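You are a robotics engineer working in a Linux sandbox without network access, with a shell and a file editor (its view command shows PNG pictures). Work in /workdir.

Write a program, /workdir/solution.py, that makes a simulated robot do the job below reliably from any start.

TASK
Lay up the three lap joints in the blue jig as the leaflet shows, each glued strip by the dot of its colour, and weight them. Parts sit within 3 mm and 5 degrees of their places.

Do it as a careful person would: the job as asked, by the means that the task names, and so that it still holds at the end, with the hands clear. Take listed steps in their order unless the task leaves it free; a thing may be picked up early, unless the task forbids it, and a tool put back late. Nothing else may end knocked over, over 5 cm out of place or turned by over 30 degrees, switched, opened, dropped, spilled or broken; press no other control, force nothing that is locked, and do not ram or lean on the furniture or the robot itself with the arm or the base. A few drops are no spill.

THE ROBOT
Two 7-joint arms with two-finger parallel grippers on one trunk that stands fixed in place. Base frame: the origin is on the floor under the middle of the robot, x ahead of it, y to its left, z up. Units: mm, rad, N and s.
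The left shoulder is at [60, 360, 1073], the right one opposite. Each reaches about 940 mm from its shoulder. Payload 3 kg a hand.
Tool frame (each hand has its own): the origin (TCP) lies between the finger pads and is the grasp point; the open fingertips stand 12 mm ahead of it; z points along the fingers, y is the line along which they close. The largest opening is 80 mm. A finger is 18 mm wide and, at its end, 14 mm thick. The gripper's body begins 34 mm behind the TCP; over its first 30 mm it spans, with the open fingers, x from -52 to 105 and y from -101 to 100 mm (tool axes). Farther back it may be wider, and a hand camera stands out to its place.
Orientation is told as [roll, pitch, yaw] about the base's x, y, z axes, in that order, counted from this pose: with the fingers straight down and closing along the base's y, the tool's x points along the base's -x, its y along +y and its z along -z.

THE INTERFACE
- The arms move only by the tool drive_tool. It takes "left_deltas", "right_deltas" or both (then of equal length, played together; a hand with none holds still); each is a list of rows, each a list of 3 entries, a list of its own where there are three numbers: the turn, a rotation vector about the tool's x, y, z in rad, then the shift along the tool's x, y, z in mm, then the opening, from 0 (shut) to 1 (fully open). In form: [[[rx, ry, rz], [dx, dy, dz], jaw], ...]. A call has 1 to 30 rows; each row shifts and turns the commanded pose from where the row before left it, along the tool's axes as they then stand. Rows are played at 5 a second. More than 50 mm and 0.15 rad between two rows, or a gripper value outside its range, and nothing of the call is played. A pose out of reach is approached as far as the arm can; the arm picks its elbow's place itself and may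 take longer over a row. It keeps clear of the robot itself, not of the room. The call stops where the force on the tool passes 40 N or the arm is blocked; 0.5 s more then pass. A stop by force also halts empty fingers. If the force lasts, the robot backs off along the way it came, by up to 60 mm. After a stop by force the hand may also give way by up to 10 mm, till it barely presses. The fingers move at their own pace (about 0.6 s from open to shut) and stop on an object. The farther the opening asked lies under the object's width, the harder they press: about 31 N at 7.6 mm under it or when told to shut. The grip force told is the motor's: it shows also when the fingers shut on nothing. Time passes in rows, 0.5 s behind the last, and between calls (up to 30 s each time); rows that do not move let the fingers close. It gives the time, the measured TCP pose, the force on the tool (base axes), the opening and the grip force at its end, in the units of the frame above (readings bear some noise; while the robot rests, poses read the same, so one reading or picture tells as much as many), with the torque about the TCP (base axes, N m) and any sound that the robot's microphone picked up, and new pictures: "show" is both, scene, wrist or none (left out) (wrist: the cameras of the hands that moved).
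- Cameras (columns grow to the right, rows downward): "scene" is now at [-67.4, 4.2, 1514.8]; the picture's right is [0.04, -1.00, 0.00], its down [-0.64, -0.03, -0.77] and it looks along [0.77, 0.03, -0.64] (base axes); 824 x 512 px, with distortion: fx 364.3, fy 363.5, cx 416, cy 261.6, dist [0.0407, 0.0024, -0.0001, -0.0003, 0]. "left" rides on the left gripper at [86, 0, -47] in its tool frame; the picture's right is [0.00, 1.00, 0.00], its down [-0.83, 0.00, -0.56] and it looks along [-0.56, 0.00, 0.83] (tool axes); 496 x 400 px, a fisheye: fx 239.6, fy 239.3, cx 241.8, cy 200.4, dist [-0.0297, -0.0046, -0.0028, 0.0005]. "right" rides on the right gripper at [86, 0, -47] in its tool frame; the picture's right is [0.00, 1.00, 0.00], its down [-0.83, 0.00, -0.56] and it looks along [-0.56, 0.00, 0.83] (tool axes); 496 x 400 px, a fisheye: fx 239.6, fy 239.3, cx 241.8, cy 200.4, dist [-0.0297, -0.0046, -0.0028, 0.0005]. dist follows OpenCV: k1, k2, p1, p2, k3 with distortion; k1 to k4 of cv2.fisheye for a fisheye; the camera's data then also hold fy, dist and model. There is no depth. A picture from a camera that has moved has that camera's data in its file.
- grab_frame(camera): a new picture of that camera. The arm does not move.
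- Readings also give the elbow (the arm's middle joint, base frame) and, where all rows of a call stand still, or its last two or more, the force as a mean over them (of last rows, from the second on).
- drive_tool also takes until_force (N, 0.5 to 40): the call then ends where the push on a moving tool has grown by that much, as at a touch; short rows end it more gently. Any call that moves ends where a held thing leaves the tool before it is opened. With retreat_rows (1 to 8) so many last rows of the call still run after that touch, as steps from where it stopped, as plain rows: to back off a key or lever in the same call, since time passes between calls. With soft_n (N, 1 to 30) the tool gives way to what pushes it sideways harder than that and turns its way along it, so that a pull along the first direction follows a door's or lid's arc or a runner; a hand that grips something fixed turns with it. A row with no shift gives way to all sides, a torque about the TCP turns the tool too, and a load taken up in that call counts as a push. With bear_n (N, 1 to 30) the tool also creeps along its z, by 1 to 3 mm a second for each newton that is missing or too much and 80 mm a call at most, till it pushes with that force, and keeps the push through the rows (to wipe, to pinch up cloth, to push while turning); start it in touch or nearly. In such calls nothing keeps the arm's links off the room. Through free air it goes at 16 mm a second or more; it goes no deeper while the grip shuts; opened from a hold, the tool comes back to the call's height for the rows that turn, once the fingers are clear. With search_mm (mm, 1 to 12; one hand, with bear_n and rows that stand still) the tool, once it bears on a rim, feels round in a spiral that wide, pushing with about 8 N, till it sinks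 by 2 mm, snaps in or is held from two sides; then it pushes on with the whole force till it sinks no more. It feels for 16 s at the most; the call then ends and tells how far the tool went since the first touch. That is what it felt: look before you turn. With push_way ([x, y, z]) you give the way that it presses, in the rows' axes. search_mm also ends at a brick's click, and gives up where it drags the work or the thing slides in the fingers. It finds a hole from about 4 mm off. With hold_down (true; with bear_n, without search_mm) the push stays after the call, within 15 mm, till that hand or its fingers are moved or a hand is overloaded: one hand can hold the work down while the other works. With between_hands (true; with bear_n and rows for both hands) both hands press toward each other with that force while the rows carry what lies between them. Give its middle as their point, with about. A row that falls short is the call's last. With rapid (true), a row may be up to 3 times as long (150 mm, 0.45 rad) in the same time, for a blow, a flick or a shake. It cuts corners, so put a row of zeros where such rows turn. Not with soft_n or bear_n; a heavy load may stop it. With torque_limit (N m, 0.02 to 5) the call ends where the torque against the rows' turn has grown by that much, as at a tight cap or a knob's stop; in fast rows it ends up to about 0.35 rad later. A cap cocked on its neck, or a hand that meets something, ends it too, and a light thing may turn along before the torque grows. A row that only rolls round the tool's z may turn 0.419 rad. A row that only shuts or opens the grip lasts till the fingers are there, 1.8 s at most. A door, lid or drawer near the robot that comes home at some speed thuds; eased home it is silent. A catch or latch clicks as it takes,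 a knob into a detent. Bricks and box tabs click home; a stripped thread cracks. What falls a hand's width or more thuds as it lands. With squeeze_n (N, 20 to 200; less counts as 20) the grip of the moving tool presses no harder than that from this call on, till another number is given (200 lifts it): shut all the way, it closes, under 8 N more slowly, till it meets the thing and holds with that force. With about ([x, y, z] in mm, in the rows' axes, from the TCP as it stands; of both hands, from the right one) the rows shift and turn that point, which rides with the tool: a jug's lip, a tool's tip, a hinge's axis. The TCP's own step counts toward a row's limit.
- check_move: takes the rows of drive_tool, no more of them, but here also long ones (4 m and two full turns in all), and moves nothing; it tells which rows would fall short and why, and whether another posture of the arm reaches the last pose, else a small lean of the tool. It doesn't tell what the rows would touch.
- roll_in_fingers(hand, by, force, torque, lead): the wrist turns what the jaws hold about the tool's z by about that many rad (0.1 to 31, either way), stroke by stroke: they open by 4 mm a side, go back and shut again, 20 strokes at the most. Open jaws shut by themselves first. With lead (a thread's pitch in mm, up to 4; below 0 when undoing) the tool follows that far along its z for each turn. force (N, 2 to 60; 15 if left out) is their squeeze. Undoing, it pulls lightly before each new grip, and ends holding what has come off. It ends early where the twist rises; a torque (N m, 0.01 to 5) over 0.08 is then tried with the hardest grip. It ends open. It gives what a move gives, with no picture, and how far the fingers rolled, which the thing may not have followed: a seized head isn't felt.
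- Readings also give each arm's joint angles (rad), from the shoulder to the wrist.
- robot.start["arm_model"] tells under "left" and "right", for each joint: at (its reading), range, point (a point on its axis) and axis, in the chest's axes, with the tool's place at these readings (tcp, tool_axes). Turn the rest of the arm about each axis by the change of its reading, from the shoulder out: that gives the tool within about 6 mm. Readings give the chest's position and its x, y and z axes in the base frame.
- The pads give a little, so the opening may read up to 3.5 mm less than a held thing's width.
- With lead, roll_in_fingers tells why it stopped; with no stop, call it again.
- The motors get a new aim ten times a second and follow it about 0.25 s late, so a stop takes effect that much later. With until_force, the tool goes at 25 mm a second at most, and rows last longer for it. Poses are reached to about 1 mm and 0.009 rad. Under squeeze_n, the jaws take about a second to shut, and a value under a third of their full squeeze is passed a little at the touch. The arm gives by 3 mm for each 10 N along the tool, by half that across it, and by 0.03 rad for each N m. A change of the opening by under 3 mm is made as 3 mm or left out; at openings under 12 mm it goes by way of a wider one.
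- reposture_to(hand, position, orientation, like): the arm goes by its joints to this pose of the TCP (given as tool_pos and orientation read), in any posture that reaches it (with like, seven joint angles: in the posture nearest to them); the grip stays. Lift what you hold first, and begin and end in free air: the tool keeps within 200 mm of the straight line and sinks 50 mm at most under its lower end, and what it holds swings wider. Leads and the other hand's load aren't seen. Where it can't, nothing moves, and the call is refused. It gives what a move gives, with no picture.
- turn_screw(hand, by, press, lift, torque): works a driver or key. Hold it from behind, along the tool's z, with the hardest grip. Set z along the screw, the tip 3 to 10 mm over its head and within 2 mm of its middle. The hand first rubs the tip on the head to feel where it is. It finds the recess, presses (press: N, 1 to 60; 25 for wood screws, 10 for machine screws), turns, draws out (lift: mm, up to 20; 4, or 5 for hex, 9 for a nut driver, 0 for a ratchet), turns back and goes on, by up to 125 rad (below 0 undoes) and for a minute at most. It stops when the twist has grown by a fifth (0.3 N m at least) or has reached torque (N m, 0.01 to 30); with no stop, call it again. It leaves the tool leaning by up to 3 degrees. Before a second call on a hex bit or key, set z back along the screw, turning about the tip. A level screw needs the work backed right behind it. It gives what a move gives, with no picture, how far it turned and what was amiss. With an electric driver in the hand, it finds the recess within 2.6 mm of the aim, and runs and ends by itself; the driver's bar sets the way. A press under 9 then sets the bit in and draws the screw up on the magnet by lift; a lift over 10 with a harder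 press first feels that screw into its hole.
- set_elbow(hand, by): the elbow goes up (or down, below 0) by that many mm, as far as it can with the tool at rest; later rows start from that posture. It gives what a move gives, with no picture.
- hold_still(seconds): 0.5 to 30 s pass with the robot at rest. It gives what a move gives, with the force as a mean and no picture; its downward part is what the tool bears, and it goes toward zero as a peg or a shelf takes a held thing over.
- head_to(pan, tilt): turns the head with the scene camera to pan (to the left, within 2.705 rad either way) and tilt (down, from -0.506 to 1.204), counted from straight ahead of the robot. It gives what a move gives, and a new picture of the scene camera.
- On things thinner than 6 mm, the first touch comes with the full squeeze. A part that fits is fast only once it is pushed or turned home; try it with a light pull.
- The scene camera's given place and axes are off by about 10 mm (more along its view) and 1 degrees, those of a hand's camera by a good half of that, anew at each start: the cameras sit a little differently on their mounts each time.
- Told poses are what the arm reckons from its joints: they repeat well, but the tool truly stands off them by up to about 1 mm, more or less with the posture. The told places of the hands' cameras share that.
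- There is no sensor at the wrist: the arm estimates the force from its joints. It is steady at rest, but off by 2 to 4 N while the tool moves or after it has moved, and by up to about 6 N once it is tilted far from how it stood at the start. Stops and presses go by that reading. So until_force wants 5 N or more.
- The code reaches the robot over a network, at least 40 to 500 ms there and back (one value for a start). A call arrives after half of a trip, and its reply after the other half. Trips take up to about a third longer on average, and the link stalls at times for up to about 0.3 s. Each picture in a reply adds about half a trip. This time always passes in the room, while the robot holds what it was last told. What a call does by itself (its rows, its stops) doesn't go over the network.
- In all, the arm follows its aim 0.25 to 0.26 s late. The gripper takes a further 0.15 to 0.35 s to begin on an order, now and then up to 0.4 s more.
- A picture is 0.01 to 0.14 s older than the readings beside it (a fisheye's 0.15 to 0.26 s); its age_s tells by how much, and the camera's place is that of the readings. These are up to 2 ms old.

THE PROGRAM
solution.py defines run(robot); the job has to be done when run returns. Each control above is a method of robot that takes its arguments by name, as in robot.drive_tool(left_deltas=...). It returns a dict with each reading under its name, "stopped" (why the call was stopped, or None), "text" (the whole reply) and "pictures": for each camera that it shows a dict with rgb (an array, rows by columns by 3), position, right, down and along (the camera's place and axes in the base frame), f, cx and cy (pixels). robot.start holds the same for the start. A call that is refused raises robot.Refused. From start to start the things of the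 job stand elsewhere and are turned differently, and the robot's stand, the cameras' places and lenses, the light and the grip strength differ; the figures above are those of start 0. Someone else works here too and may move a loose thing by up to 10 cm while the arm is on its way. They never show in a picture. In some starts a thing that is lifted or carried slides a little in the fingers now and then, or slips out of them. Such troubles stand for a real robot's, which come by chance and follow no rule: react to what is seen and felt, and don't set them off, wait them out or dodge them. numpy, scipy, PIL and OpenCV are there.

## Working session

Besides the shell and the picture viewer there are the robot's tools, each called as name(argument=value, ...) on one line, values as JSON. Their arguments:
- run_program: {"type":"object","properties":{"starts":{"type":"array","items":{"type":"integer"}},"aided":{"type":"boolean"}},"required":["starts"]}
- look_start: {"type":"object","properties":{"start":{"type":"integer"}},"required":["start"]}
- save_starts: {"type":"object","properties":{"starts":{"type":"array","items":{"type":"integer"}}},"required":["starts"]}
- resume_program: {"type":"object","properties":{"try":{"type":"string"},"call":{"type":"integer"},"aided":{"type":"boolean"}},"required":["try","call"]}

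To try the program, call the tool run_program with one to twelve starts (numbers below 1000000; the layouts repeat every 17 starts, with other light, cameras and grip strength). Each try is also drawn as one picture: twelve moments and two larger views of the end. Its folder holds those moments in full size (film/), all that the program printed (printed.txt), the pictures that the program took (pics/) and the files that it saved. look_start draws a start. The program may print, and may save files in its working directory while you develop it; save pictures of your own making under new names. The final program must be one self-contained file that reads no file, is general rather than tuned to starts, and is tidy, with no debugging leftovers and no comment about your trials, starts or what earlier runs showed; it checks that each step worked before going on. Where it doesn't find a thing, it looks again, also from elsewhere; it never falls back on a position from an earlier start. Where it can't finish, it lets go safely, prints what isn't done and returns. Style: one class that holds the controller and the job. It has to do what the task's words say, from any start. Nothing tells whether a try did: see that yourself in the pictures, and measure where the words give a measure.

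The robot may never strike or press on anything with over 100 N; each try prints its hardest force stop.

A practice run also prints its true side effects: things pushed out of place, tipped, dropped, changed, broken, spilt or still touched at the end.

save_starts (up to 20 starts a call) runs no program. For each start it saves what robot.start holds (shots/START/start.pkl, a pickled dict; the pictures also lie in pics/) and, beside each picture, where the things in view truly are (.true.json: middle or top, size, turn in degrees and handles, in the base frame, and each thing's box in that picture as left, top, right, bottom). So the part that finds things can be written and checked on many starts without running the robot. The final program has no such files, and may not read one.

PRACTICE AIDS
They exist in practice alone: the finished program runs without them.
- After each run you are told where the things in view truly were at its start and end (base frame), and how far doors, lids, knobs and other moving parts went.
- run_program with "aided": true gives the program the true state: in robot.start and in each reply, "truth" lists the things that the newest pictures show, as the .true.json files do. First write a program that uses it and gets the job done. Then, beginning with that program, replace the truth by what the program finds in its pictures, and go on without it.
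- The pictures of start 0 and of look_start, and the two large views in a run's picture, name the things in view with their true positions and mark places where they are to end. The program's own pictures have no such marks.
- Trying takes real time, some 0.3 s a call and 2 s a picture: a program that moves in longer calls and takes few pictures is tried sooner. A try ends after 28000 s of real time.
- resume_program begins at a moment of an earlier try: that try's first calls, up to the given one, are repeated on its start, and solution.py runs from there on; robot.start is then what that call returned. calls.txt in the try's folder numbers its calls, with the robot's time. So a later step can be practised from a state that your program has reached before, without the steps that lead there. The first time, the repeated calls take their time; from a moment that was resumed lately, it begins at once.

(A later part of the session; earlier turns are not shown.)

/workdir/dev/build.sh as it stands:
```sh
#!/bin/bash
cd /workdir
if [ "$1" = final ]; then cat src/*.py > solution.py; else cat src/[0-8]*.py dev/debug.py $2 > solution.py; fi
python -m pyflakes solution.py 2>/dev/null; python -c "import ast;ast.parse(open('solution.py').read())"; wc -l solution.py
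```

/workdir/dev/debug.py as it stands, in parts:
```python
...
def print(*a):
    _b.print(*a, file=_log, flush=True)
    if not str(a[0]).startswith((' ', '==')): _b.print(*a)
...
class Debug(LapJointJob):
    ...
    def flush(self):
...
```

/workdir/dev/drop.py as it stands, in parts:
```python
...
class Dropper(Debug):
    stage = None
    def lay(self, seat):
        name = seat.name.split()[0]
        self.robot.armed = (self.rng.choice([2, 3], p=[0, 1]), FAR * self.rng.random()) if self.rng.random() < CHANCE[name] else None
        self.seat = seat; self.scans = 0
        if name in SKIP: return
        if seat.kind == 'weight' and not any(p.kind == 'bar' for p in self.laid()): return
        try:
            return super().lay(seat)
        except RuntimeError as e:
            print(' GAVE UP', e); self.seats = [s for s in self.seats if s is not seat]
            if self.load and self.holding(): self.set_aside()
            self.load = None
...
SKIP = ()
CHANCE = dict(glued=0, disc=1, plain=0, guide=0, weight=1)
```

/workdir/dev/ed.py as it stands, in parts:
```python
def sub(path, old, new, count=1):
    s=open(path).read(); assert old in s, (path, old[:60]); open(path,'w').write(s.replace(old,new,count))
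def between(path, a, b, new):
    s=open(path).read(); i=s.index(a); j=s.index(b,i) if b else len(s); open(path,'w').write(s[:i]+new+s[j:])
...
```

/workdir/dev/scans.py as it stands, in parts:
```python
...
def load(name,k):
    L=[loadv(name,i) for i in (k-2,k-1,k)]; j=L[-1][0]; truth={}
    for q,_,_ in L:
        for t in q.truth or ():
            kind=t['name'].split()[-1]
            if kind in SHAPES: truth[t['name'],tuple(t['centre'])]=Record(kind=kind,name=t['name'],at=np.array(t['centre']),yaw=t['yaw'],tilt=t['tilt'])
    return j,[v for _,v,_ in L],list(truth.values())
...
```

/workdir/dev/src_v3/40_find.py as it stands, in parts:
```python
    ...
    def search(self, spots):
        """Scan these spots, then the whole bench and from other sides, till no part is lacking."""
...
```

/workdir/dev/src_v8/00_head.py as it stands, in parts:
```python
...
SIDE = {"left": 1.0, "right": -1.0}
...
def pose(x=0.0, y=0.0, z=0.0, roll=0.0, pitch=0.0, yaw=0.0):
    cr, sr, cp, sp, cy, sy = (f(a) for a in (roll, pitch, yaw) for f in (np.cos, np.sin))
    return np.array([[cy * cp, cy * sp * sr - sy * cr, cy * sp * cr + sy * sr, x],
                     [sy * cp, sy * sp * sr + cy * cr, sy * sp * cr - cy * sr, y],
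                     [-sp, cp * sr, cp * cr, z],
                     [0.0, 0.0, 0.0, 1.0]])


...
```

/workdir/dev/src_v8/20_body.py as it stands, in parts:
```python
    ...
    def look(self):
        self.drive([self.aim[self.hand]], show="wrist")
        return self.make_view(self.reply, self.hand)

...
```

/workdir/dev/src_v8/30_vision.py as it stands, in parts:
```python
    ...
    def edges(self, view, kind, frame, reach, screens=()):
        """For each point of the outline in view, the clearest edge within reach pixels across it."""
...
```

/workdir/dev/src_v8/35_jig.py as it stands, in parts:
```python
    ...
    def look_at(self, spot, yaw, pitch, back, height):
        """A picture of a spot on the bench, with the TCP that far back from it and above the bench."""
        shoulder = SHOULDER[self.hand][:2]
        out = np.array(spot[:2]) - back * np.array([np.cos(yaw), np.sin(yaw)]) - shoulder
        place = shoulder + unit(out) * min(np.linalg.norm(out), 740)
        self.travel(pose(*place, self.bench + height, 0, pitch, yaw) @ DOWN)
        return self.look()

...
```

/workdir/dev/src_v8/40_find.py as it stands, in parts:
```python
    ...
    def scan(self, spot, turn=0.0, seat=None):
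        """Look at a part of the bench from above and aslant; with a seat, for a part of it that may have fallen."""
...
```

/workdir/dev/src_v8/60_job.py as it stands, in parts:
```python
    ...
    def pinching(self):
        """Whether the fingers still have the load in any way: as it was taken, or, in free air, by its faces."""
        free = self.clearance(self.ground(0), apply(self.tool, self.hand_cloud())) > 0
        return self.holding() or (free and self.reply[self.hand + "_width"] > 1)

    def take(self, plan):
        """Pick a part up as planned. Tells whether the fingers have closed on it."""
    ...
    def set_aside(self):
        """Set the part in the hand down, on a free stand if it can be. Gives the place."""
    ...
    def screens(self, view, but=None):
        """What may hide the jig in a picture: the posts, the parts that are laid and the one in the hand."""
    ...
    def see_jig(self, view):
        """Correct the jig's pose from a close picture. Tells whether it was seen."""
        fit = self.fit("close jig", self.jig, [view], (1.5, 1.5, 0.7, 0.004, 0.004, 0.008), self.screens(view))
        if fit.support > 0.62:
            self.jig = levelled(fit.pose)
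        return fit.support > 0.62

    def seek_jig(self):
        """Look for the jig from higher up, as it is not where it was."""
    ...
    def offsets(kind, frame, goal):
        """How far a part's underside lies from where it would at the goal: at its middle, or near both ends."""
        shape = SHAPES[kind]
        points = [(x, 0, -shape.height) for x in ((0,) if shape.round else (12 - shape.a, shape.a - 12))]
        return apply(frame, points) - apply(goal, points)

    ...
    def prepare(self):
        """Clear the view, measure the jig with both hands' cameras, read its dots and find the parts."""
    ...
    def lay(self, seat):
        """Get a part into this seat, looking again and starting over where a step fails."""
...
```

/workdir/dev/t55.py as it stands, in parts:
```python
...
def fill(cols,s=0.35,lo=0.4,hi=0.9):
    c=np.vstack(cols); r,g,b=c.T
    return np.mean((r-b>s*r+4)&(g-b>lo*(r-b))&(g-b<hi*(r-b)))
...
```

```bash
cd /workdir && grep -n "== LAY\|DROPPED\|TRUE\|GAVE\|TAKE\|DRAG" runs/038_start309/log.txt | tail -32 | cut -c1-200; grep -n "== LAY\|DROPPED\|TRUE\|GAVE\|TAKE\|DRAG" runs/037_start305/log.txt | tail -30 | cut -c1-200; ls runs/038_start309 | tail -5; cat dev/off.py
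```

```text
284:   t423.3 r [659.70 -232.70 886.00 | 0.1 -9.6 84.0] miss [0. 0. 0. 0. 0. 0.] F [0.4, 0.0, -1.7] w 0.0 sp 203 q [-0.21  0.46  0.41  2.02 -0.02  0.66 -1.3 ] NOT THERE DROPPED (practice) 
294:      TRUE spacer disc [679.0, -297.0, 831.0] yaw -39.0 tilt 0 [830.0, 833.0] in jig [147. -31. -23.]
295:  TAKE right cost 33.2 grip [0.00 0.00 9.70 | 0.0 -0.0 0.0] spins 66 174 part [679.43 -297.07 833.29 | 0.0 0.0 -1.4]
333:== LAY plain green strip
334:  TAKE right cost 2.2 grip [14.00 0.00 4.40 | 0.0 -0.0 180.0] spins 0 0 part [648.21 86.07 847.81 | 0.0 -0.0 -93.7]
373:== LAY plain orange strip
374:  TAKE right cost 2.2 grip [14.00 0.00 4.40 | 0.0 -0.0 180.0] spins 0 0 part [706.10 82.27 847.81 | 0.0 -0.0 -93.7]
411:== LAY plain silver strip
412:  TAKE left cost 12.3 grip [0.01 0.00 6.32 | 0.0 -15.0 0.0] spins 0 0 part [771.48 198.17 848.64 | 0.0 0.0 -93.8]
451:== LAY guide bar
452:  TAKE right cost 1.5 grip [0.00 0.00 -2.00 | 0.0 -0.0 0.0] spins 0 0 part [669.39 -450.40 856.19 | 0.0 0.0 78.0]
489:== LAY weight on the green joint
490:  TAKE right cost 0.0 grip [0.00 0.00 -14.00 | 0.0 -0.0 0.0] spins 30 150 part [781.43 -531.18 906.34 | 0.0 0.0 -0.0]
501:   t690.0 r [762.40 -199.70 962.80 | -0.4 0.3 55.9] miss [0. 0. 0. 0. 0. 0.] F [0.3, -0.3, -2.5] w 0.0 sp 80 q [ 0.13  0.64  0.12  1.42 -0.09  1.08 -0.7 ] NOT THERE DROPPED (practice) 
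511:      TRUE plunger weight [850.0, -381.0, 845.0] yaw 127.0 tilt 90 [825.0, 865.0] in jig [231. 140.  -9.]
513:  TAKE rightaside cost 59.8 grip [-7.95 0.00 -15.05 | 0.0 -80.0 0.0] spins 342 348 part [875.44 -360.80 846.21 | 1.2 87.7 39.5]
545:      TRUE plunger weight [703.0, 137.0, 853.0] yaw -109.0 tilt 90 [832.0, 873.0] in jig [-287.   -7.   -1.]
546:  TAKE left cost 26.7 grip [-2.12 0.00 -5.15 | 0.0 -45.0 0.0] spins 0 24 part [672.51 148.30 852.39 | 0.8 89.4 161.6]
577:      TRUE plunger weight [707.0, 137.0, 852.0] yaw -109.0 tilt 90 [832.0, 872.0] in jig [-287.   -3.   -2.]
578:  TAKE left cost 26.7 grip [-2.12 0.00 -5.15 | 0.0 -45.0 0.0] spins 0 24 part [675.46 147.82 852.37 | 0.2 89.4 161.6]
657:== LAY weight on the orange joint
658:  TAKE right cost 1.1 grip [0.00 0.00 -14.00 | 0.0 -0.0 0.0] spins 36 132 part [793.07 -477.90 906.03 | 0.0 0.0 0.0]
671:   t1025.8 r [770.50 -395.20 963.00 | -0.1 -0.0 37.5] miss [0. 0. 0. 0. 0. 0.] F [0.7, -0.1, -0.8] w 0.0 sp 89 q [-0.09  0.61  0.06  1.48 -0.04  1.06 -0.68] NOT THERE DROPPED (practice) 
681:      TRUE plunger weight [788.0, -466.0, 909.0] yaw -102.0 tilt 0 [876.0, 942.0] in jig [316.  78.  55.]
682:      TRUE plain laminate strip [763.0, -192.0, 862.0] yaw -81.0 tilt 5 [857.0, 868.0] in jig [43. 53.  8.]
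683:  TAKE right cost 0.1 grip [0.00 0.00 -14.00 | 0.0 -0.0 0.0] spins 36 132 part [787.70 -465.87 942.76 | 0.7 -1.3 -0.1]
726:== LAY weight on the silver joint
727:  TAKE right cost 0.1 grip [0.00 0.00 -14.00 | 0.0 -0.0 0.0] spins 42 132 part [804.08 -423.10 906.44 | 0.0 0.0 0.1]
737:   t1127.3 r [723.10 -271.80 948.10 | -0.1 -0.1 41.8] miss [0. 0. 0. 0. 0. 0.] F [1.0, -1.6, -1.5] w 0.0 sp 133 q [ 0.04  0.49  0.11  1.71 -0.07  0.94 -0.56] NOT THERE DROPPED (practice) 
747:      TRUE plunger weight [700.0, -344.0, 845.0] yaw -16.0 tilt 90 [826.0, 863.0] in jig [194. -10.  -9.]
748:      TRUE plain laminate strip [763.0, -192.0, 862.0] yaw -81.0 tilt 5 [857.0, 868.0] in jig [42. 53.  8.]
749:  TAKE right cost 24.6 grip [-2.30 0.00 -11.39 | 0.0 -50.0 0.0] spins 6 132 part [708.35 -312.39 847.52 | -24.4 85.3 49.9]
726:  TAKE right cost 6.0 grip [-0.78 0.00 -12.08 | 0.0 -15.0 0.0] spins 48 114 part [836.09 -264.10 906.19 | 0.0 0.0 -0.1]
737:   t1195.1 r [816.70 -83.80 963.40 | 0.0 -15.1 31.9] miss [0. 0. 0. 0. 0. 0.] F [0.0, 0.5, 1.1] w 0.0 sp 48 q [ 0.41  0.81 -0.11  1.2   0.17  0.88 -0.3 ] NOT THERE DROPPED (practice) 
746:      TRUE plunger weight [1121.0, -203.0, 845.0] yaw -15.0 tilt 90 [824.0, 865.0] in jig [207. 359.  -9.]
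747:      TRUE plain laminate strip [806.0, -44.0, 862.0] yaw -83.0 tilt 20 [856.0, 868.0] in jig [45. 46.  8.]
752:      TRUE plunger weight [1121.0, -203.0, 845.0] yaw -15.0 tilt 90 [824.0, 865.0] in jig [207. 359.  -9.]
753:      TRUE plain laminate strip [806.0, -44.0, 862.0] yaw -83.0 tilt 20 [856.0, 868.0] in jig [45. 46.  8.]
758:      TRUE plunger weight [1121.0, -203.0, 845.0] yaw -15.0 tilt 90 [824.0, 865.0] in jig [207. 359.  -9.]
759:      TRUE plain laminate strip [806.0, -44.0, 862.0] yaw -83.0 tilt 20 [856.0, 868.0] in jig [45. 46.  8.]
764:      TRUE plunger weight [1121.0, -203.0, 845.0] yaw -15.0 tilt 90 [824.0, 865.0] in jig [207. 359.  -9.]
765:      TRUE plain laminate strip [806.0, -44.0, 862.0] yaw -83.0 tilt 20 [856.0, 868.0] in jig [45. 46.  8.]
771:      TRUE plunger weight [1121.0, -203.0, 845.0] yaw -15.0 tilt 90 [824.0, 865.0] in jig [207. 359.  -9.]
772:      TRUE plain laminate strip [806.0, -44.0, 862.0] yaw -83.0 tilt 20 [856.0, 868.0] in jig [45. 46.  8.]
778:      TRUE plunger weight [1121.0, -203.0, 845.0] yaw -15.0 tilt 90 [824.0, 865.0] in jig [207. 359.  -9.]
779:      TRUE plain laminate strip [806.0, -44.0, 862.0] yaw -83.0 tilt 20 [856.0, 868.0] in jig [45. 46.  8.]
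784:      TRUE plunger weight [1121.0, -203.0, 845.0] yaw -15.0 tilt 90 [824.0, 865.0] in jig [207. 359.  -9.]
785:      TRUE plain laminate strip [806.0, -44.0, 862.0] yaw -83.0 tilt 20 [856.0, 868.0] in jig [45. 46.  8.]
791:      TRUE plunger weight [1121.0, -203.0, 845.0] yaw -15.0 tilt 90 [824.0, 865.0] in jig [207. 359.  -9.]
792:      TRUE plain laminate strip [806.0, -44.0, 862.0] yaw -83.0 tilt 20 [856.0, 868.0] in jig [45. 46.  8.]
797:      TRUE plunger weight [1121.0, -203.0, 845.0] yaw -15.0 tilt 90 [824.0, 865.0] in jig [207. 359.  -9.]
798:      TRUE plain laminate strip [806.0, -44.0, 862.0] yaw -83.0 tilt 20 [856.0, 868.0] in jig [45. 46.  8.]
799: GAVE UP too many scans
800:== LAY weight on the orange joint
801:  TAKE right cost 2.3 grip [-0.26 0.00 -13.26 | 0.0 -5.0 0.0] spins 54 162 part [833.12 -209.30 905.97 | 0.0 0.0 0.0]
813:   t1520.8 r [760.50 0.40 963.40 | 0.1 -4.7 72.2] miss [0. 0. 0. 0. 0. 0.] F [0.8, 1.1, 0.2] w 0.0 sp 25 q [ 0.47  0.89 -0.02  1.    0.08  1.2  -0.82] NOT THERE DROPPED (practice) 
823:      TRUE plunger weight [793.0, -101.0, 877.0] yaw -77.0 tilt 0 [844.0, 910.0] in jig [102.  32.  23.]
824:      TRUE plunger weight [1121.0, -203.0, 845.0] yaw -15.0 tilt 90 [824.0, 865.0] in jig [207. 359.  -9.]
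825:      TRUE plain laminate strip [806.0, -44.0, 862.0] yaw -83.0 tilt 20 [856.0, 868.0] in jig [45. 46.  8.]
826:  TAKE right cost 1.3 grip [-0.26 0.00 -13.26 | 0.0 -5.0 0.0] spins 66 162 part [793.16 -100.19 910.56 | 0.4 -1.3 0.0]
868:== LAY weight on the silver joint
869:  TAKE right cost 0.3 grip [0.00 0.00 -14.00 | 0.0 -0.0 0.0] spins 42 132 part [837.95 -318.89 906.29 | 0.0 0.0 4.1]
v147.pkl
v148.jpg
v148.pkl
v149.jpg
v149.pkl
import sys,pickle,time,glob; sys.path.insert(0,'/workdir/dev')
exec(''.join(open(f).read() for f in sorted(glob.glob('/workdir/src/[0-8]*.py'))))
from lay import layout
np.set_printoptions(precision=2,suppress=True,linewidth=170)
def job():
    return LapJointJob(Record(start=pickle.load(open('/workdir/shots/0/start.pkl','rb'))))
def reply(l):
    h=l['hand']; r={'pictures':{h:l['pic']}}
    if h!='scene': r.update({h+'_tool_pos':l['pos'],h+'_orientation':l['ori'],h+'_width':l['w']})
    return r
def draw(j,v,items,scale=2):
    im=cv2.resize(np.clip(v.image,0,255).astype(np.uint8),None,fx=scale,fy=scale,interpolation=cv2.INTER_CUBIC)
    for it in items:
        kind,fr=it[:2]; scr=it[2] if len(it)>2 else ()
        f=j.edges(v,kind,fr,2,scr)
        at=j.project(v,apply(fr,f.own))
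        for p,g in zip(at,f.good&(np.abs(f.offset)<1.3)):
            cv2.circle(im,(int((p[0]+.5)*scale),int((p[1]+.5)*scale)),1,(0,255,0) if g else (255,0,255),-1)
    return im
def save(ims,name='dev/a.png',cols=2):
    while len(ims)%cols: ims=ims+[np.zeros_like(ims[0])]
    cv2.imwrite(name,np.vstack([np.hstack(ims[i:i+cols]) for i in range(0,len(ims),cols)])[...,::-1])
def loadv(run,k):
    d=pickle.load(open(f'/workdir/runs/{run}/v{k:03d}.pkl','rb')); j=job(); vars(j).update(pickle.loads(d['state']))
    j.boards=[f for f in j.fixtures if f[0][2,3]<j.bench+9]; j.racks=[f for f in j.fixtures if f[0][2,3]>j.bench+40]
    v=Record(**d['view']); v.slopes={}; j.truth=d.get('truth'); v.image=np.asarray(v.lens['rgb'],np.float32)*d['gain'][v.camera]
    return j,v,d['marks']
def N(f):
    v=numbers(f); return '[%.2f %.2f %.2f | %.1f %.1f %.1f]'%(*v[:3],*np.degrees(v[3:]))
```

```bash
cd /workdir && cat dev/res172.py dev/ed.py; tail -3 runs/038_start309/calls.txt; tail -2 runs/037_start305/calls.txt; tail -5 runs/038_start309/log.txt | cut -c1-200
```

```text
# ---- practice-only: go on from a moment of the failed try
def run(robot):
    job = Debug(robot); aim = job.aim
    d = _pickle.load(open('/workdir/runs/033_start172/v051.pkl', 'rb')); vars(job).update(_pickle.loads(d['state']))
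    job.aim = aim; job.jig = pose(701.43, -103.57, 854.37, yaw=np.radians(-172.5))
    job.opening = {h: 80.0 if robot.start[h + '_width'] > 70 else 0.0 for h in SIDE}
    try:
        seat = next(s for s in job.seats if not s.filled)
        if job.opening['right'] == 0:
            job.set_opening(0.0); print(' pinching', job.pinching())
            spot = job.set_aside()
        else:
            job.load = None; spot = np.array([640., -170.])
        job.scan(spot, 0.0, seat)
        job.lay(seat); print('laid')
        job.park()
    except Exception:
        print(_tb.format_exc())
    job.flush()
def sub(path, old, new, count=1):
    s=open(path).read(); assert old in s, (path, old[:60]); open(path,'w').write(s.replace(old,new,count))
def between(path, a, b, new):
    s=open(path).read(); i=s.index(a); j=s.index(b,i) if b else len(s); open(path,'w').write(s[:i]+new+s[j:])
H,I,B,V,J,F,P,O=['/workdir/src/'+n+'.py' for n in ('00_head','10_init','20_body','30_vision','35_jig','40_find','50_plan','60_job')]
D='/workdir/dev/debug.py'
480 1216.4 s drive_tool
481 1217.9 s drive_tool
482 1222.8 s drive_tool
628 1632.8 s drive_tool
629 1637.5 s drive_tool
    v149 fit weight [658.19 -151.95 925.02 | -0.0 -0.0 41.9] d [-1.92 -0.40 0.12 | -0.0 -0.0 0.0] sup 0.85 [0.7 1.  1.  0.7]
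      lies 2.0
The three lap joints are laid up and weighted.
   t1217.9 r [656.70 -153.80 984.70 | 0.2 -50.8 41.5] miss [-0.2  0.   0.8  3.   3.1 -1.7] F [0.8, -0.3, -1.8] w 38.4 sp 296 q [-0.83  0.69  1.35  2.25  0.98 -0.29 -1.64]  
   t1222.8 r [431.10 -480.00 1131.90 | 0.1 -0.0 0.3] miss [1.1 0.  1.9 2.  0.  5. ] F [0.4, 1.6, -1.7] w 79.7 sp 317 q [-1.23 -0.74  0.73  2.41  0.48  1.36 -0.76]  
```

```bash
cd /workdir && cat > /tmp/e.py <<'EOF'
exec(open('/workdir/dev/ed.py').read())
between(O, "    def inspect(self, seat, spin):", "    # ------------------------------------------------------------------ the job", '''    def seated(self, seat, spin, view, screens=()):
        """Whether a picture shows a part in this seat."""
        goal = self.jig @ seat.place @ pose(yaw=spin)
        lean = 0.005 if seat.kind == "weight" else 0.02
        fit = self.fit(seat.kind, goal, [view], (2, 2, 1.5, lean, lean, 0.03), screens)
        return fit.support > 0.6 and np.linalg.norm(self.offsets(seat.kind, fit.pose, goal), axis=1).max() < 3

    def inspect(self, seat, spin):
        """Look whether the part that was let go lies in its seat, if need be from other sides too."""
        for yaw in (None, 0.0, 0.9, -0.9):
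            view = self.look() if yaw is None else self.look_at((self.jig @ seat.place)[:3, 3], yaw, 0, 10, 130)
            if not self.see_jig(view):
                self.seek_jig()
            elif self.seated(seat, spin, view):
                seat.filled = True
                break
        return seat.filled

    def review(self):
        """Look whether all the strips are still in their seats, as a part that falls can knock one off its pin."""
        unseen = [seat for seat in self.seats if seat.kind == "strip"]
        for yaw, back in ((0.0, 0), (0.9, 0), (-0.9, 0), (0.0, -50), (0.4, 40), (-0.4, 40)):
            view = self.look_at(self.jig[:3, 3], yaw, 0, back, 130)
            if not self.see_jig(view):
                self.seek_jig()
                continue
            unseen = [seat for seat in unseen if not self.seated(seat, 0, view, self.screens(view, but="strip"))]
            if not unseen:
                break
        for seat in unseen:
            seat.filled = False
        return not unseen

''')
between(O, "    def run(self):", "        if self.load and self.pinching():", '''    def fill(self):
        """Fill the empty seats in their order. Tells whether all are still filled at the end."""
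        for seat in self.seats:
            if not seat.filled:
                self.lay(seat)
        return self.review()

    def uncover(self):
        """Set aside again what lies over an empty seat: the weights, the bar and that joint's plain strip."""
        joints = [seat.colour for seat in self.seats if not seat.filled]
        for seat in reversed(self.seats):
            if seat.kind in ("bar", "weight") or (seat.filled and not seat.glued and seat.colour in joints):
                seat.filled = False
                plan = self.plan(Record(kind=seat.kind, pose=self.jig @ seat.place, level=True))
                if not (plan and self.take(plan)):
                    raise RuntimeError(f"the {seat.name} could not be taken off again")
                self.scan(self.set_aside(), 0.0, seat)

    def run(self):
        """Do the whole job, or as much of it as can be done, and end with the hands empty and clear."""
        try:
            self.prepare()
            if not self.fill():
                self.uncover()
                if not self.fill():
                    raise RuntimeError("a strip does not stay in its seat")
            print("The three lap joints are laid up and weighted.")
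        except (RuntimeError, np.linalg.LinAlgError, self.robot.Refused) as trouble:
            undone = [seat.name for seat in self.seats if not seat.filled] + ["the last check"]
            print(f"Stopped: {trouble}. Not done: {', '.join(undone) if self.seats else 'everything'}.")
''')
EOF
python /tmp/e.py && cat > dev/res309.py <<'EOF'


# ---- practice-only: go on from the end of a try in which a strip was knocked
def run(robot):
    job = Debug(robot); aim = job.aim
    y = robot.start['right_tool_pos']
    import glob
    d = _pickle.load(open(sorted(glob.glob('/workdir/runs/%s/v*.pkl' % RUN))[-1], 'rb')); vars(job).update(_pickle.loads(d['state']))
    job.aim = aim; job.opening = dict.fromkeys(SIDE, 80.0); job.load = None
    job.boards = [f for f in job.fixtures if f[0][2, 3] < job.bench + 9]; job.racks = [f for f in job.fixtures if f[0][2, 3] > job.bench + 40]
    for s in job.seats: s.filled = True
    job.loose = []
    job.prepare = lambda: None
    try:
        job.run()
    except Exception:
        print(_tb.format_exc())
    job.flush()
RUN = '038_start309'
EOF
dev/build.sh x dev/res309.py; awk 'length>120' src/*.py
```

```text
1720 solution.py
```

resume_program(try="038_start309", call=482, aided=true)

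```text
start 309: the program ran to its end; ended at 1257 s after 12 calls; force stops 0; side effects: none; picture: runs/040_start309/film.png
truly, at the start (base frame, mm): bonding jig middle [710.0, -150.0, 864.0], turned -90.0 degrees; glued aluminium strip middle [764.0, 78.0, 847.0], turned -94.0 degrees; spacer disc middle [739.0, -409.0, 847.0], turned -102.0 degrees; plain aluminium strip middle [772.0, 198.0, 847.0], turned -94.0 degrees; plunger weight middle [804.0, -423.0, 873.0], turned -102.0 degrees; glued copper strip middle [656.0, 205.0, 847.0], turned -94.0 degrees; spacer disc middle [727.0, -463.0, 847.0], turned -102.0 degrees; plain copper strip middle [706.0, 82.0, 847.0], turned -94.0 degrees; plunger weight middle [792.0, -477.0, 873.0], turned -102.0 degrees; glued laminate strip middle [714.0, 202.0, 847.0], turned -94.0 degrees; spacer disc middle [716.0, -517.0, 847.0], turned -102.0 degrees; plain laminate strip middle [648.0, 86.0, 847.0], turned -94.0 degrees; plunger weight middle [780.0, -531.0, 873.0], turned -102.0 degrees; guide bar middle [669.0, -450.0, 851.0], turned -102.0 degrees; parts board middle [704.0, 142.0, 838.0], turned -94.0 degrees; parts board middle [724.0, -462.0, 853.0], turned -102.0 degrees
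truly, at the end (base frame, mm): bonding jig middle [710.0, -150.0, 864.0], turned -90.0 degrees; glued aluminium strip middle [660.0, -106.0, 855.0], turned -90.0 degrees; spacer disc middle [711.0, -232.0, 855.0], turned -2.0 degrees; plain aluminium strip middle [660.0, -193.0, 858.0], turned -90.0 degrees; plunger weight middle [660.0, -151.0, 892.0], turned -34.0 degrees; glued copper strip middle [710.0, -107.0, 855.0], turned -90.0 degrees; spacer disc middle [660.0, -231.0, 855.0], turned -20.0 degrees; plain copper strip middle [710.0, -194.0, 858.0], turned -90.0 degrees; plunger weight middle [709.0, -150.0, 892.0], turned -96.0 degrees; glued laminate strip middle [760.0, -107.0, 855.0], turned -90.0 degrees; spacer disc middle [760.0, -231.0, 855.0], turned -7.0 degrees; plain laminate strip middle [763.0, -192.0, 862.0], turned -81.0 degrees; plunger weight middle [760.0, -149.0, 892.0], turned -10.0 degrees; guide bar middle [710.0, -150.0, 885.0], turned -180.0 degrees; parts board middle [723.0, -464.0, 853.0], turned -102.0 degrees; small dumbbell middle [675.0, -749.0, 875.0], turned -90.0 degrees
truly, parts that move: second island drawer slides from 0 (shut) to 360 (open) mm: 0 at the start, 0 to 0 on the way, 0 at the end
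The three lap joints are laid up and weighted.
```

```bash
cd /workdir && cut -c1-170 runs/040_start309/log.txt; python -c "
import cv2,glob,numpy as np
ims=[cv2.imread(f)[100:700,100:900] for f in sorted(glob.glob('runs/040_start309/v*.jpg'))]
while len(ims)%2: ims.append(0*ims[0])
cv2.imwrite('/tmp/a.png',np.vstack([np.hstack(ims[i:i+2]) for i in range(0,len(ims),2)]))"
```

```text
   t1226.6 r [709.60 -152.20 958.20 | -0.1 -0.0 0.2] miss [ 0.5 -1.8 -1.6 -2.   0.   4. ] F [0.8, 0.4, -2.5] w 79.7 sp 118 q [-2.02 -0.86  2.06  1.59  0.8   1.2  -0.13]  
   t1229.7 r [660.60 -360.70 1128.60 | 0.2 -0.1 0.3] miss [ 0.6 -0.7 -1.4  3.  -2.   5. ] F [1.1, -0.7, -1.3] w 79.7 sp 144 q [-1.95 -0.51  1.7   1.74  0.52  1.36 -0.35] 
   !!unwound [-0.03, 0.122, 0.03, 1.761, 0.0, 1.253, 0.0]
   t1237.5 r [708.40 -150.80 959.60 | 0.0 0.1 -0.2] miss [-0.7 -0.4 -0.2  0.   2.  -3. ] F [-1.3, 1.1, -0.8] w 79.7 sp 118 q [ 0.24  0.52  0.08  1.64 -0.05  0.99  0.35]  
    v1 fit close jig [709.92 -149.96 854.57 | 0.0 -0.0 -89.9] d [-0.47 0.87 -0.22 | 0.0 -0.0 0.1] sup 0.91 17
    v1 fit strip [759.51 -105.29 856.80 | 0.1 -0.1 90.6] d [0.84 0.34 0.23 | 0.1 -0.1 0.5] sup 0.93 [1.  1.  0.9 0.9]
    v1 fit strip [709.84 -105.70 856.55 | 0.5 -0.2 90.1] d [0.51 0.00 -0.02 | 0.5 -0.2 0.0] sup 0.98 [1.  1.  1.  0.9]
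    v1 fit strip [660.55 -105.43 855.59 | 0.5 -0.0 90.3] d [0.87 -0.71 -0.99 | 0.5 -0.0 0.2] sup 1.00 [1. 1. 1. 1.]
    v1 fit strip [760.62 -193.21 859.34 | 0.0 0.2 -90.5] d [-0.41 0.62 0.27 | 0.0 0.2 -0.6] sup 0.58 [0.  1.  0.8 0.6]
    v1 fit strip [710.13 -194.40 858.93 | -0.2 0.1 -89.8] d [0.69 0.13 -0.14 | -0.2 0.1 0.0] sup 1.00 [1. 1. 1. 1.]
    v1 fit strip [660.31 -193.74 858.58 | -0.2 0.1 -89.8] d [-0.06 0.31 -0.49 | -0.2 0.1 0.1] sup 1.00 [1. 1. 1. 1.]
   t1241.6 r [709.00 -150.30 958.90 | -0.2 0.3 51.9] miss [-0.9 -0.3 -0.9 -3.   5.   6. ] F [-0.4, -0.9, -0.4] w 79.7 sp 118 q [ 0.13  0.53  0.23  1.63 -0.14  1.   -0.51]
    v2 fit close jig [710.05 -149.93 854.58 | 0.1 0.0 -89.9] d [-0.03 0.13 0.01 | 0.1 0.0 -0.0] sup 0.82 22
    v2 fit strip [760.32 -193.78 859.03 | -0.2 0.1 -89.6] d [0.19 0.21 -0.05 | -0.2 0.1 0.4] sup 0.46 [0.2 0.6 0.4 0.6]
   t1247.0 r [709.40 -149.50 959.90 | -0.2 -0.0 -52.0] miss [-0.6  0.4  0.1 -3.   0.  -7. ] F [0.2, -0.8, -3.3] w 79.7 sp 117 q [ 0.37  0.52 -0.07  1.63  0.04  1.    1.2 
    v3 fit close jig [710.26 -149.88 854.33 | 0.1 0.0 -89.9] d [-0.05 0.21 -0.25 | 0.1 0.0 -0.0] sup 0.87 22
    v3 fit strip [760.32 -192.55 857.86 | 0.1 0.7 -90.3] d [-1.01 -0.00 -0.97 | 0.1 0.7 -0.3] sup 0.00 [0.9]
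   t1251.0 r [759.50 -150.50 958.70 | -0.3 0.5 0.1] miss [-0.8 -0.6 -1.1 -5.   9.   2. ] F [1.6, -0.2, -1.8] w 79.7 sp 68 q [ 0.23  0.69  0.08  1.35 -0.06  1.11  0.32]  
    v4 fit close jig [710.04 -149.89 854.32 | -0.0 -0.0 -89.9] d [0.02 -0.22 -0.00 | -0.0 -0.0 0.1] sup 0.82 15
    v4 fit strip [758.73 -193.13 858.42 | 0.1 -0.3 -89.2] d [-0.40 -1.42 -0.40 | 0.1 -0.3 0.6] sup 0.65 [0.1 0.9 0.8 0.8]
The three lap joints are laid up and weighted.
   t1256.5 r [428.60 -480.10 1131.30 | 0.0 -0.0 -0.1] miss [-1.4 -0.1  1.3  0.   0.  -2. ] F [0.6, -0.8, -3.6] w 79.7 sp 319 q [-0.1  -0.55 -0.18  2.44 -0.1   1.24 -0.22]
```

View /tmp/a.png

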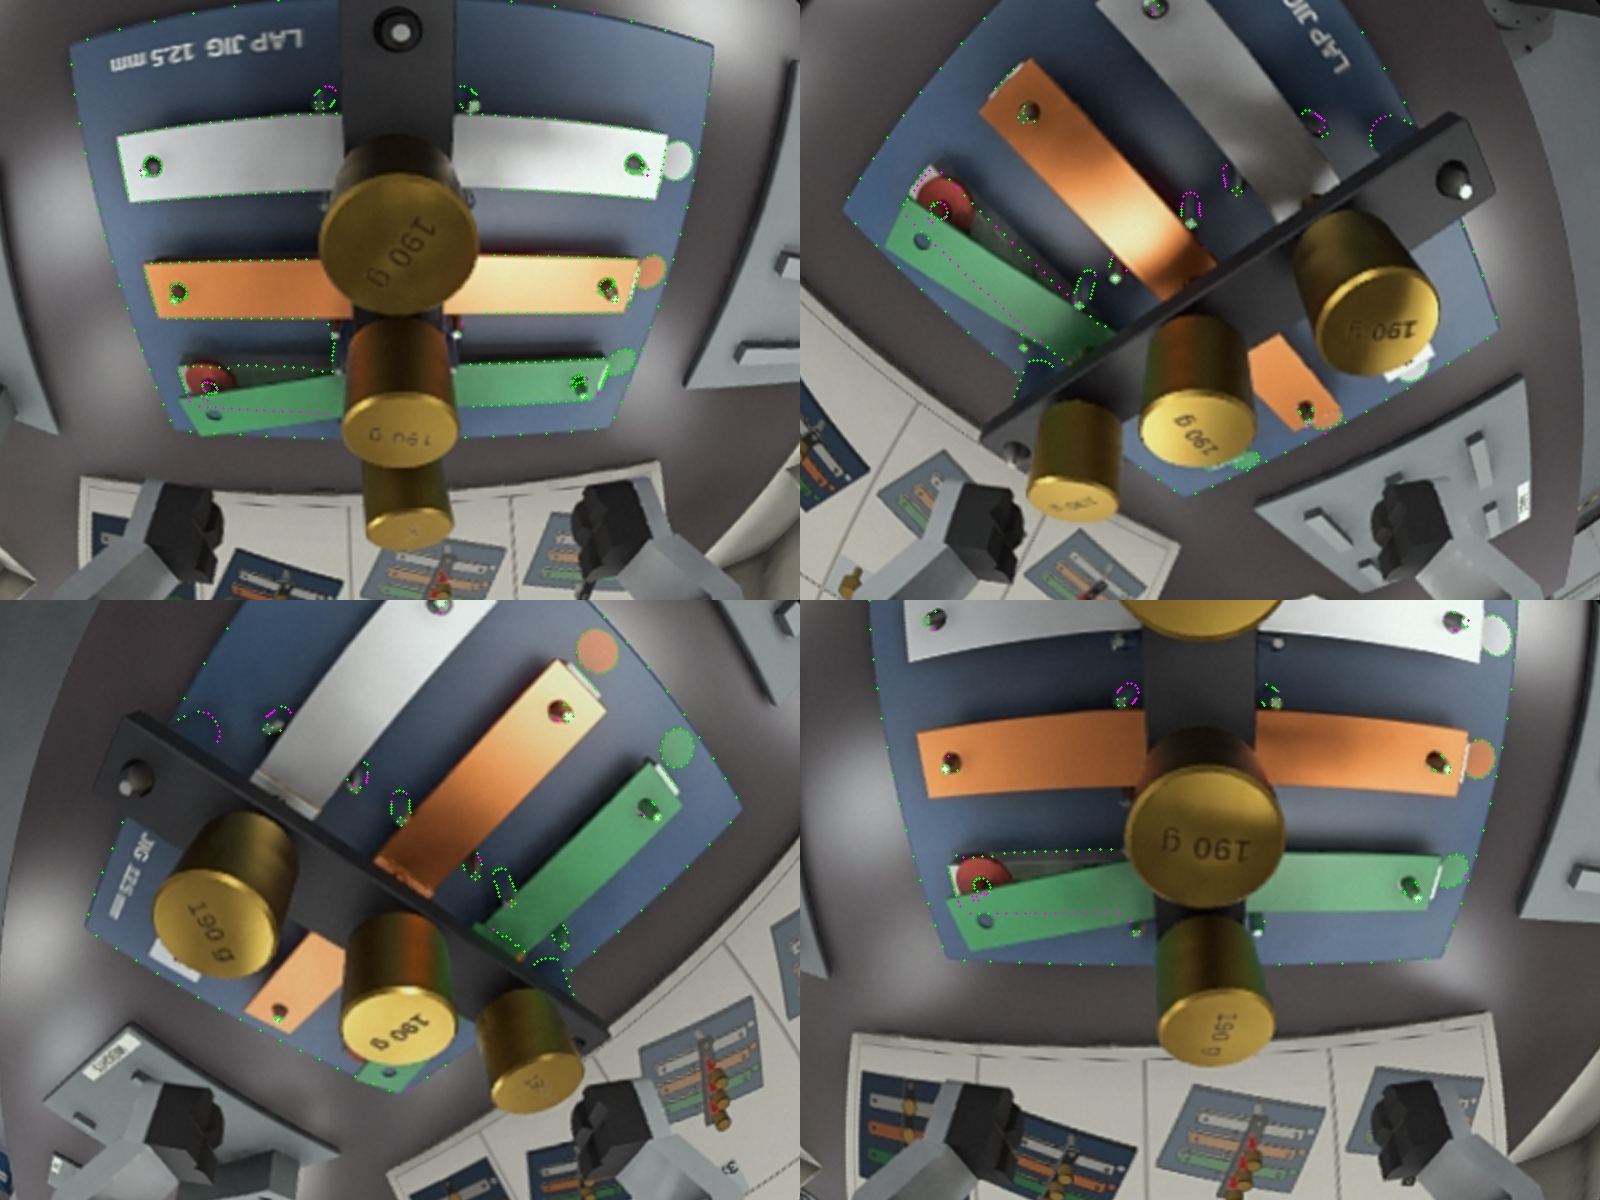

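```bash
cd /workdir && python - <<'EOF'
import glob,re,collections,numpy as np
S=collections.defaultdict(list)
for f in sorted(glob.glob('runs/0[23]*/log.txt')):
    L=open(f).read().split('\n')
    for a,b in zip(L,L[1:]):
        if b.strip().startswith('lies') and ' fit ' in a:
            k=a.split()[2]; s=float(re.search(r'sup ([\d.]+)',a)[1]); sh=[float(x) for x in a.rsplit('[',1)[1].strip(' ]').split()]
            if float(b.split()[1])<3: S[k].append((s,min(sh) if sh else 0,min(sh[:2]) if sh else 0))
for k,v in S.items():
    v=np.array(v); print(k,len(v)); 
    for i,n in enumerate(('sup','min','min long')): print('  ',n,np.percentile(v[:,i],[0,1,2,5,10,50]).round(2))
EOF
```

```text
strip 234
   sup [0.68 0.73 0.73 0.76 0.77 0.96]
   min [0.  0.  0.  0.  0.  0.8]
   min long [0.8 0.9 0.9 1.  1.  1. ]
disc 127
   sup [0.63 0.69 0.84 0.86 0.89 0.93]
   min [0.3  0.38 0.65 0.7  0.8  0.9 ]
   min long [0.3  0.38 0.65 0.7  0.8  0.9 ]
bar 33
   sup [0.68 0.69 0.7  0.72 0.73 0.78]
   min [0.   0.1  0.19 0.36 0.4  0.4 ]
   min long [0.7 0.7 0.7 0.7 0.7 0.8]
weight 93
   sup [0.61 0.74 0.75 0.76 0.78 0.86]
   min [0.1  0.47 0.5  0.56 0.6  0.7 ]
   min long [0.4  0.49 0.5  0.56 0.6  0.7 ]
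```

```bash
cd /workdir && cat > /tmp/e.py <<'EOF'
exec(open('/workdir/dev/ed.py').read())
sub(O, '''        return fit.support > 0.6 and np.linalg.norm(self.offsets(seat.kind, fit.pose, goal), axis=1).max() < 3
''', '''        # A rail and its pin can pass for much of a strip's outline, but not for both its long edges.
        if seat.kind == "strip" and min(fit.shares.get(run, 0) for run in (0, 1)) < 0.6:
            return False
        return fit.support > 0.6 and np.linalg.norm(self.offsets(seat.kind, fit.pose, goal), axis=1).max() < 3
''')
EOF
python /tmp/e.py; dev/build.sh x dev/res309.py
```

```text
1723 solution.py
```

resume_program(try="038_start309", call=482, aided=true)

```text
start 309: the program ran to its end; ended at 1807 s after 231 calls; force stops 0; side effects: none; picture: runs/041_start309/film.png
truly, at the start (base frame, mm): bonding jig middle [710.0, -150.0, 864.0], turned -90.0 degrees; glued aluminium strip middle [764.0, 78.0, 847.0], turned -94.0 degrees; spacer disc middle [739.0, -409.0, 847.0], turned -102.0 degrees; plain aluminium strip middle [772.0, 198.0, 847.0], turned -94.0 degrees; plunger weight middle [804.0, -423.0, 873.0], turned -102.0 degrees; glued copper strip middle [656.0, 205.0, 847.0], turned -94.0 degrees; spacer disc middle [727.0, -463.0, 847.0], turned -102.0 degrees; plain copper strip middle [706.0, 82.0, 847.0], turned -94.0 degrees; plunger weight middle [792.0, -477.0, 873.0], turned -102.0 degrees; glued laminate strip middle [714.0, 202.0, 847.0], turned -94.0 degrees; spacer disc middle [716.0, -517.0, 847.0], turned -102.0 degrees; plain laminate strip middle [648.0, 86.0, 847.0], turned -94.0 degrees; plunger weight middle [780.0, -531.0, 873.0], turned -102.0 degrees; guide bar middle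 [669.0, -450.0, 851.0], turned -102.0 degrees; parts board middle [704.0, 142.0, 838.0], turned -94.0 degrees; parts board middle [724.0, -462.0, 853.0], turned -102.0 degrees
truly, at the end (base frame, mm): bonding jig middle [710.0, -150.0, 864.0], turned -90.0 degrees; glued aluminium strip middle [660.0, -106.0, 855.0], turned -90.0 degrees; plain aluminium strip middle [660.0, -193.0, 858.0], turned -90.0 degrees; plunger weight middle [709.0, -151.0, 892.0], turned -35.0 degrees; glued copper strip middle [710.0, -107.0, 855.0], turned -90.0 degrees; plain copper strip middle [710.0, -194.0, 858.0], turned -90.0 degrees; plunger weight middle [659.0, -151.0, 892.0], turned -105.0 degrees; glued laminate strip middle [760.0, -107.0, 855.0], turned -90.0 degrees; spacer disc middle [760.0, -231.0, 855.0], turned -8.0 degrees; plain laminate strip middle [760.0, -194.0, 858.0], turned -90.0 degrees; plunger weight middle [760.0, -151.0, 892.0], turned -13.0 degrees; guide bar middle [710.0, -150.0, 885.0], turned -180.0 degrees; parts board middle [724.0, -463.0, 853.0], turned -102.0 degrees; small dumbbell middle [675.0, -749.0, 875.0], turned -90.0 degrees
truly, parts that move: second island drawer slides from 0 (shut) to 360 (open) mm: 0 at the start, 0 to 0 on the way, 0 at the end
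The three lap joints are laid up and weighted.
```

```bash
cd /workdir && grep -n "== LAY\|TAKE\|DRAG\|!!\|detect\|sunk\|^      [swbd][a-z]* [gosN]" runs/041_start309/log.txt | cut -c1-170
```

```text
3:   !!unwound [-0.03, 0.122, 0.03, 1.761, 0.0, 1.253, 0.0]
27:  TAKE rightaside cost 0.1 grip [0.00 0.00 -14.00 | 0.0 -0.0 0.0] spins 132 36 part [660.42 -149.89 924.70 | 0.0 -0.0 -89.9]
37:   !!set aside
53:  detect [ 793.9 -476.3] v12 6.3s lacking ['plain green strip']
54:  TAKE rightaside cost 0.1 grip [0.00 0.00 -14.00 | 0.0 -0.0 0.0] spins 138 30 part [710.42 -149.82 924.70 | 0.0 -0.0 -89.9]
64:   !!set aside
80:  detect [ 804.4 -424.1] v18 19.0s lacking ['plain green strip']
81:  TAKE rightaside cost 0.0 grip [0.00 0.00 -14.00 | 0.0 -0.0 0.0] spins 150 30 part [760.42 -149.75 924.70 | 0.0 -0.0 -89.9]
91:   !!set aside
107:  detect [ 781.9 -531. ] v24 6.6s lacking ['plain green strip']
108:  TAKE rightaside cost 0.5 grip [0.00 0.00 -2.00 | 0.0 -0.0 0.0] spins 0 0 part [710.42 -149.82 890.20 | 0.0 -0.0 0.1]
118:   !!set aside
135:  detect [ 669.7 -451.1] v30 8.6s lacking ['plain green strip']
136:== LAY plain green strip
141:  detect [710.42 140.18] v33 11.4s lacking ['plain green strip']
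146:  detect [ 710.42 -439.82] v36 11.1s lacking ['plain green strip']
150:  detect [ 710.42 -149.82] v39 15.0s lacking []
151:      strip green False [763.12 -191.71 864.17 | -1.0 -5.7 -80.7] sup 0.86 False
153:  TAKE right cost 3.0 grip [14.00 0.00 4.40 | 0.0 -0.0 180.0] spins 0 0 part [763.12 -191.71 864.17 | -1.0 -5.7 -80.7]
186:      sunk True 0.1 0.1
192:== LAY guide bar
193:  TAKE right cost 0.5 grip [0.00 0.00 -2.00 | 0.0 -0.0 0.0] spins 0 0 part [669.03 -450.47 856.05 | 0.0 0.0 77.7]
222:      sunk True 0.1 0.2
228:== LAY weight on the green joint
229:  TAKE right cost 0.0 grip [0.00 0.00 -14.00 | 0.0 -0.0 0.0] spins 30 150 part [781.38 -531.54 906.51 | 0.0 0.0 1.9]
264:      sunk True 0.9 0.9
270:== LAY weight on the orange joint
271:  TAKE right cost 0.1 grip [0.00 0.00 -14.00 | 0.0 -0.0 0.0] spins 36 132 part [792.39 -477.38 906.60 | 0.0 0.0 0.5]
307:      sunk True 0.7 0.7
313:== LAY weight on the silver joint
314:  TAKE right cost 0.1 grip [0.00 0.00 -14.00 | 0.0 -0.0 0.0] spins 42 132 part [804.26 -423.73 906.49 | 0.0 0.0 0.6]
350:      sunk True -0.1 -0.1
```

```bash
cd /workdir && cp dev/drop.py dev/drop2.py && python - <<'EOF'
exec(open('/workdir/dev/ed.py').read())
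p='/workdir/dev/drop2.py'
sub(p,"FAR * self.rng.random()) if self.rng.random() < CHANCE[name] else None","0.7 + 0.28 * self.rng.random()) if self.rng.random() < CHANCE[name] and seat.name not in self.tried else None; self.tried += (seat.name,)")
sub(p,"    stage = None\n","    stage = None; tried = ()\n    def review(self):\n        self.scans = -6; r = super().review(); print('== REVIEW', r, [s.name for s in self.seats if not s.filled]); return r\n")
sub(p,"CHANCE = dict(glued=0, disc=1, plain=0, guide=0, weight=1)","CHANCE = dict(glued=0, disc=0, plain=0, guide=0.5, weight=0.67)")
EOF
dev/build.sh x dev/drop2.py; cat dev/drops.py
```

```text
1769 solution.py
import sys,re,glob,os,numpy as np
runs=[r for a in sys.argv[1:] if a[0]!='-' for r in sorted(glob.glob(f'/workdir/runs/{a}*'),key=lambda r:int(r.split('start')[1]))]
num=lambda s:[float(x) for x in re.findall(r'-?\d+\.?\d*',s)]
tot={}
for run in runs:
    print('##',os.path.basename(run)); old=set()
    for sec in re.split(r'\n(?=== LAY)',open(f'{run}/log.txt').read())[1:]:
        if not re.search('DROPPED|FAILED|held thing|!!set|!!seek|!!insp|Stopped|Traceback|GAVE',sec): continue
        L=sec.split('\n'); out=[L[0][7:].replace('of the ','').replace('on the ','').replace(' joint','').replace(' strip','')+':']; kind=[k for k in('strip','disc','bar','weight') if k in L[0]][0]; first=True
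        for i,l in enumerate(L[1:],1):
            s=l.strip()
            if 'DROPPED' in l or 'held thing' in l: out.append('drop')
            elif s.startswith('TAKE F'): out.append('TAKEFAIL')
            elif s.startswith('TAKE'):
                n=num(s)
                if not first: out.append(f'take(c{n[0]:.0f} o{n[1]:.0f} z{n[3]:.1f} r{n[4]:.0f} p{n[5]:.0f})')
                first=False
            elif s.startswith('detect'):
                v=re.search(r' v(\d+) (\S+)',s); found=[]; true=[]
                for m in L[i+1:]:
                    m=m.strip()
                    if m.startswith('TRUE'): true.append((m[5:m.index('[')].replace('laminate','green').replace('copper','orange').replace('aluminium','silver'),num(m)))
                    elif m.startswith(('strip ','disc ','bar ','weight ')): found.append((m.split('[')[0],num(m)))
                    else: break
                t=f'SCAN v{v[1]}'; used=set()
                for name,n in true:
                    hit=[k for k,(fn,f) in enumerate(found) if fn.split()[0]==name.split()[-1] and np.linalg.norm(np.array(f[:3])-n[:3])<(38 if 'weight' in name else 7)]
                    used|=set(hit); key=(name,tuple(np.rint(np.array(n[:3])/4)))
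                    if key not in old or (not hit and name.split()[-1]==kind):
                        t+=f' <{name.replace(" strip ","").split()[-1] if "strip" not in name else name[:-7]} jig({n[7]:.0f},{n[8]:.0f}) z{n[2]:.0f} t{n[4]:.0f} '+(f'seen {found[hit[0]][1][6]:.2f}' if hit else 'UNSEEN')+'>'
                    old.add(key)
                if len(found)>len(used): t+=f' false{len(found)-len(used)}'
                out.append(t)
            elif s.startswith('!!') and 'no plan' not in s: out.append(s[2:40].split(' [')[0])
            elif 'NOT THERE' in l and 'force on the tool changed' not in l: out.append('STOP('+s.split('NOT THERE')[1][:100]+')')
            elif s.startswith(('lies','sunk F','DRAG')): out.append(s[:40])
            elif s.startswith('GAVE'): out.append('GAVEUP '+('scans' if 'scans' in s else 'noplan' if 'no part' in s else s))
            elif l and not l.startswith((' ','Not done','The three')): out.append(l)
        ok='GAVE' not in sec and 'Stopped' not in sec; tot.setdefault(kind,[]).append(ok)
        if not ok or '-a' in sys.argv: print('  ',' '.join(out))
print({k:f'{sum(v)}/{len(v)}' for k,v in tot.items()})
```

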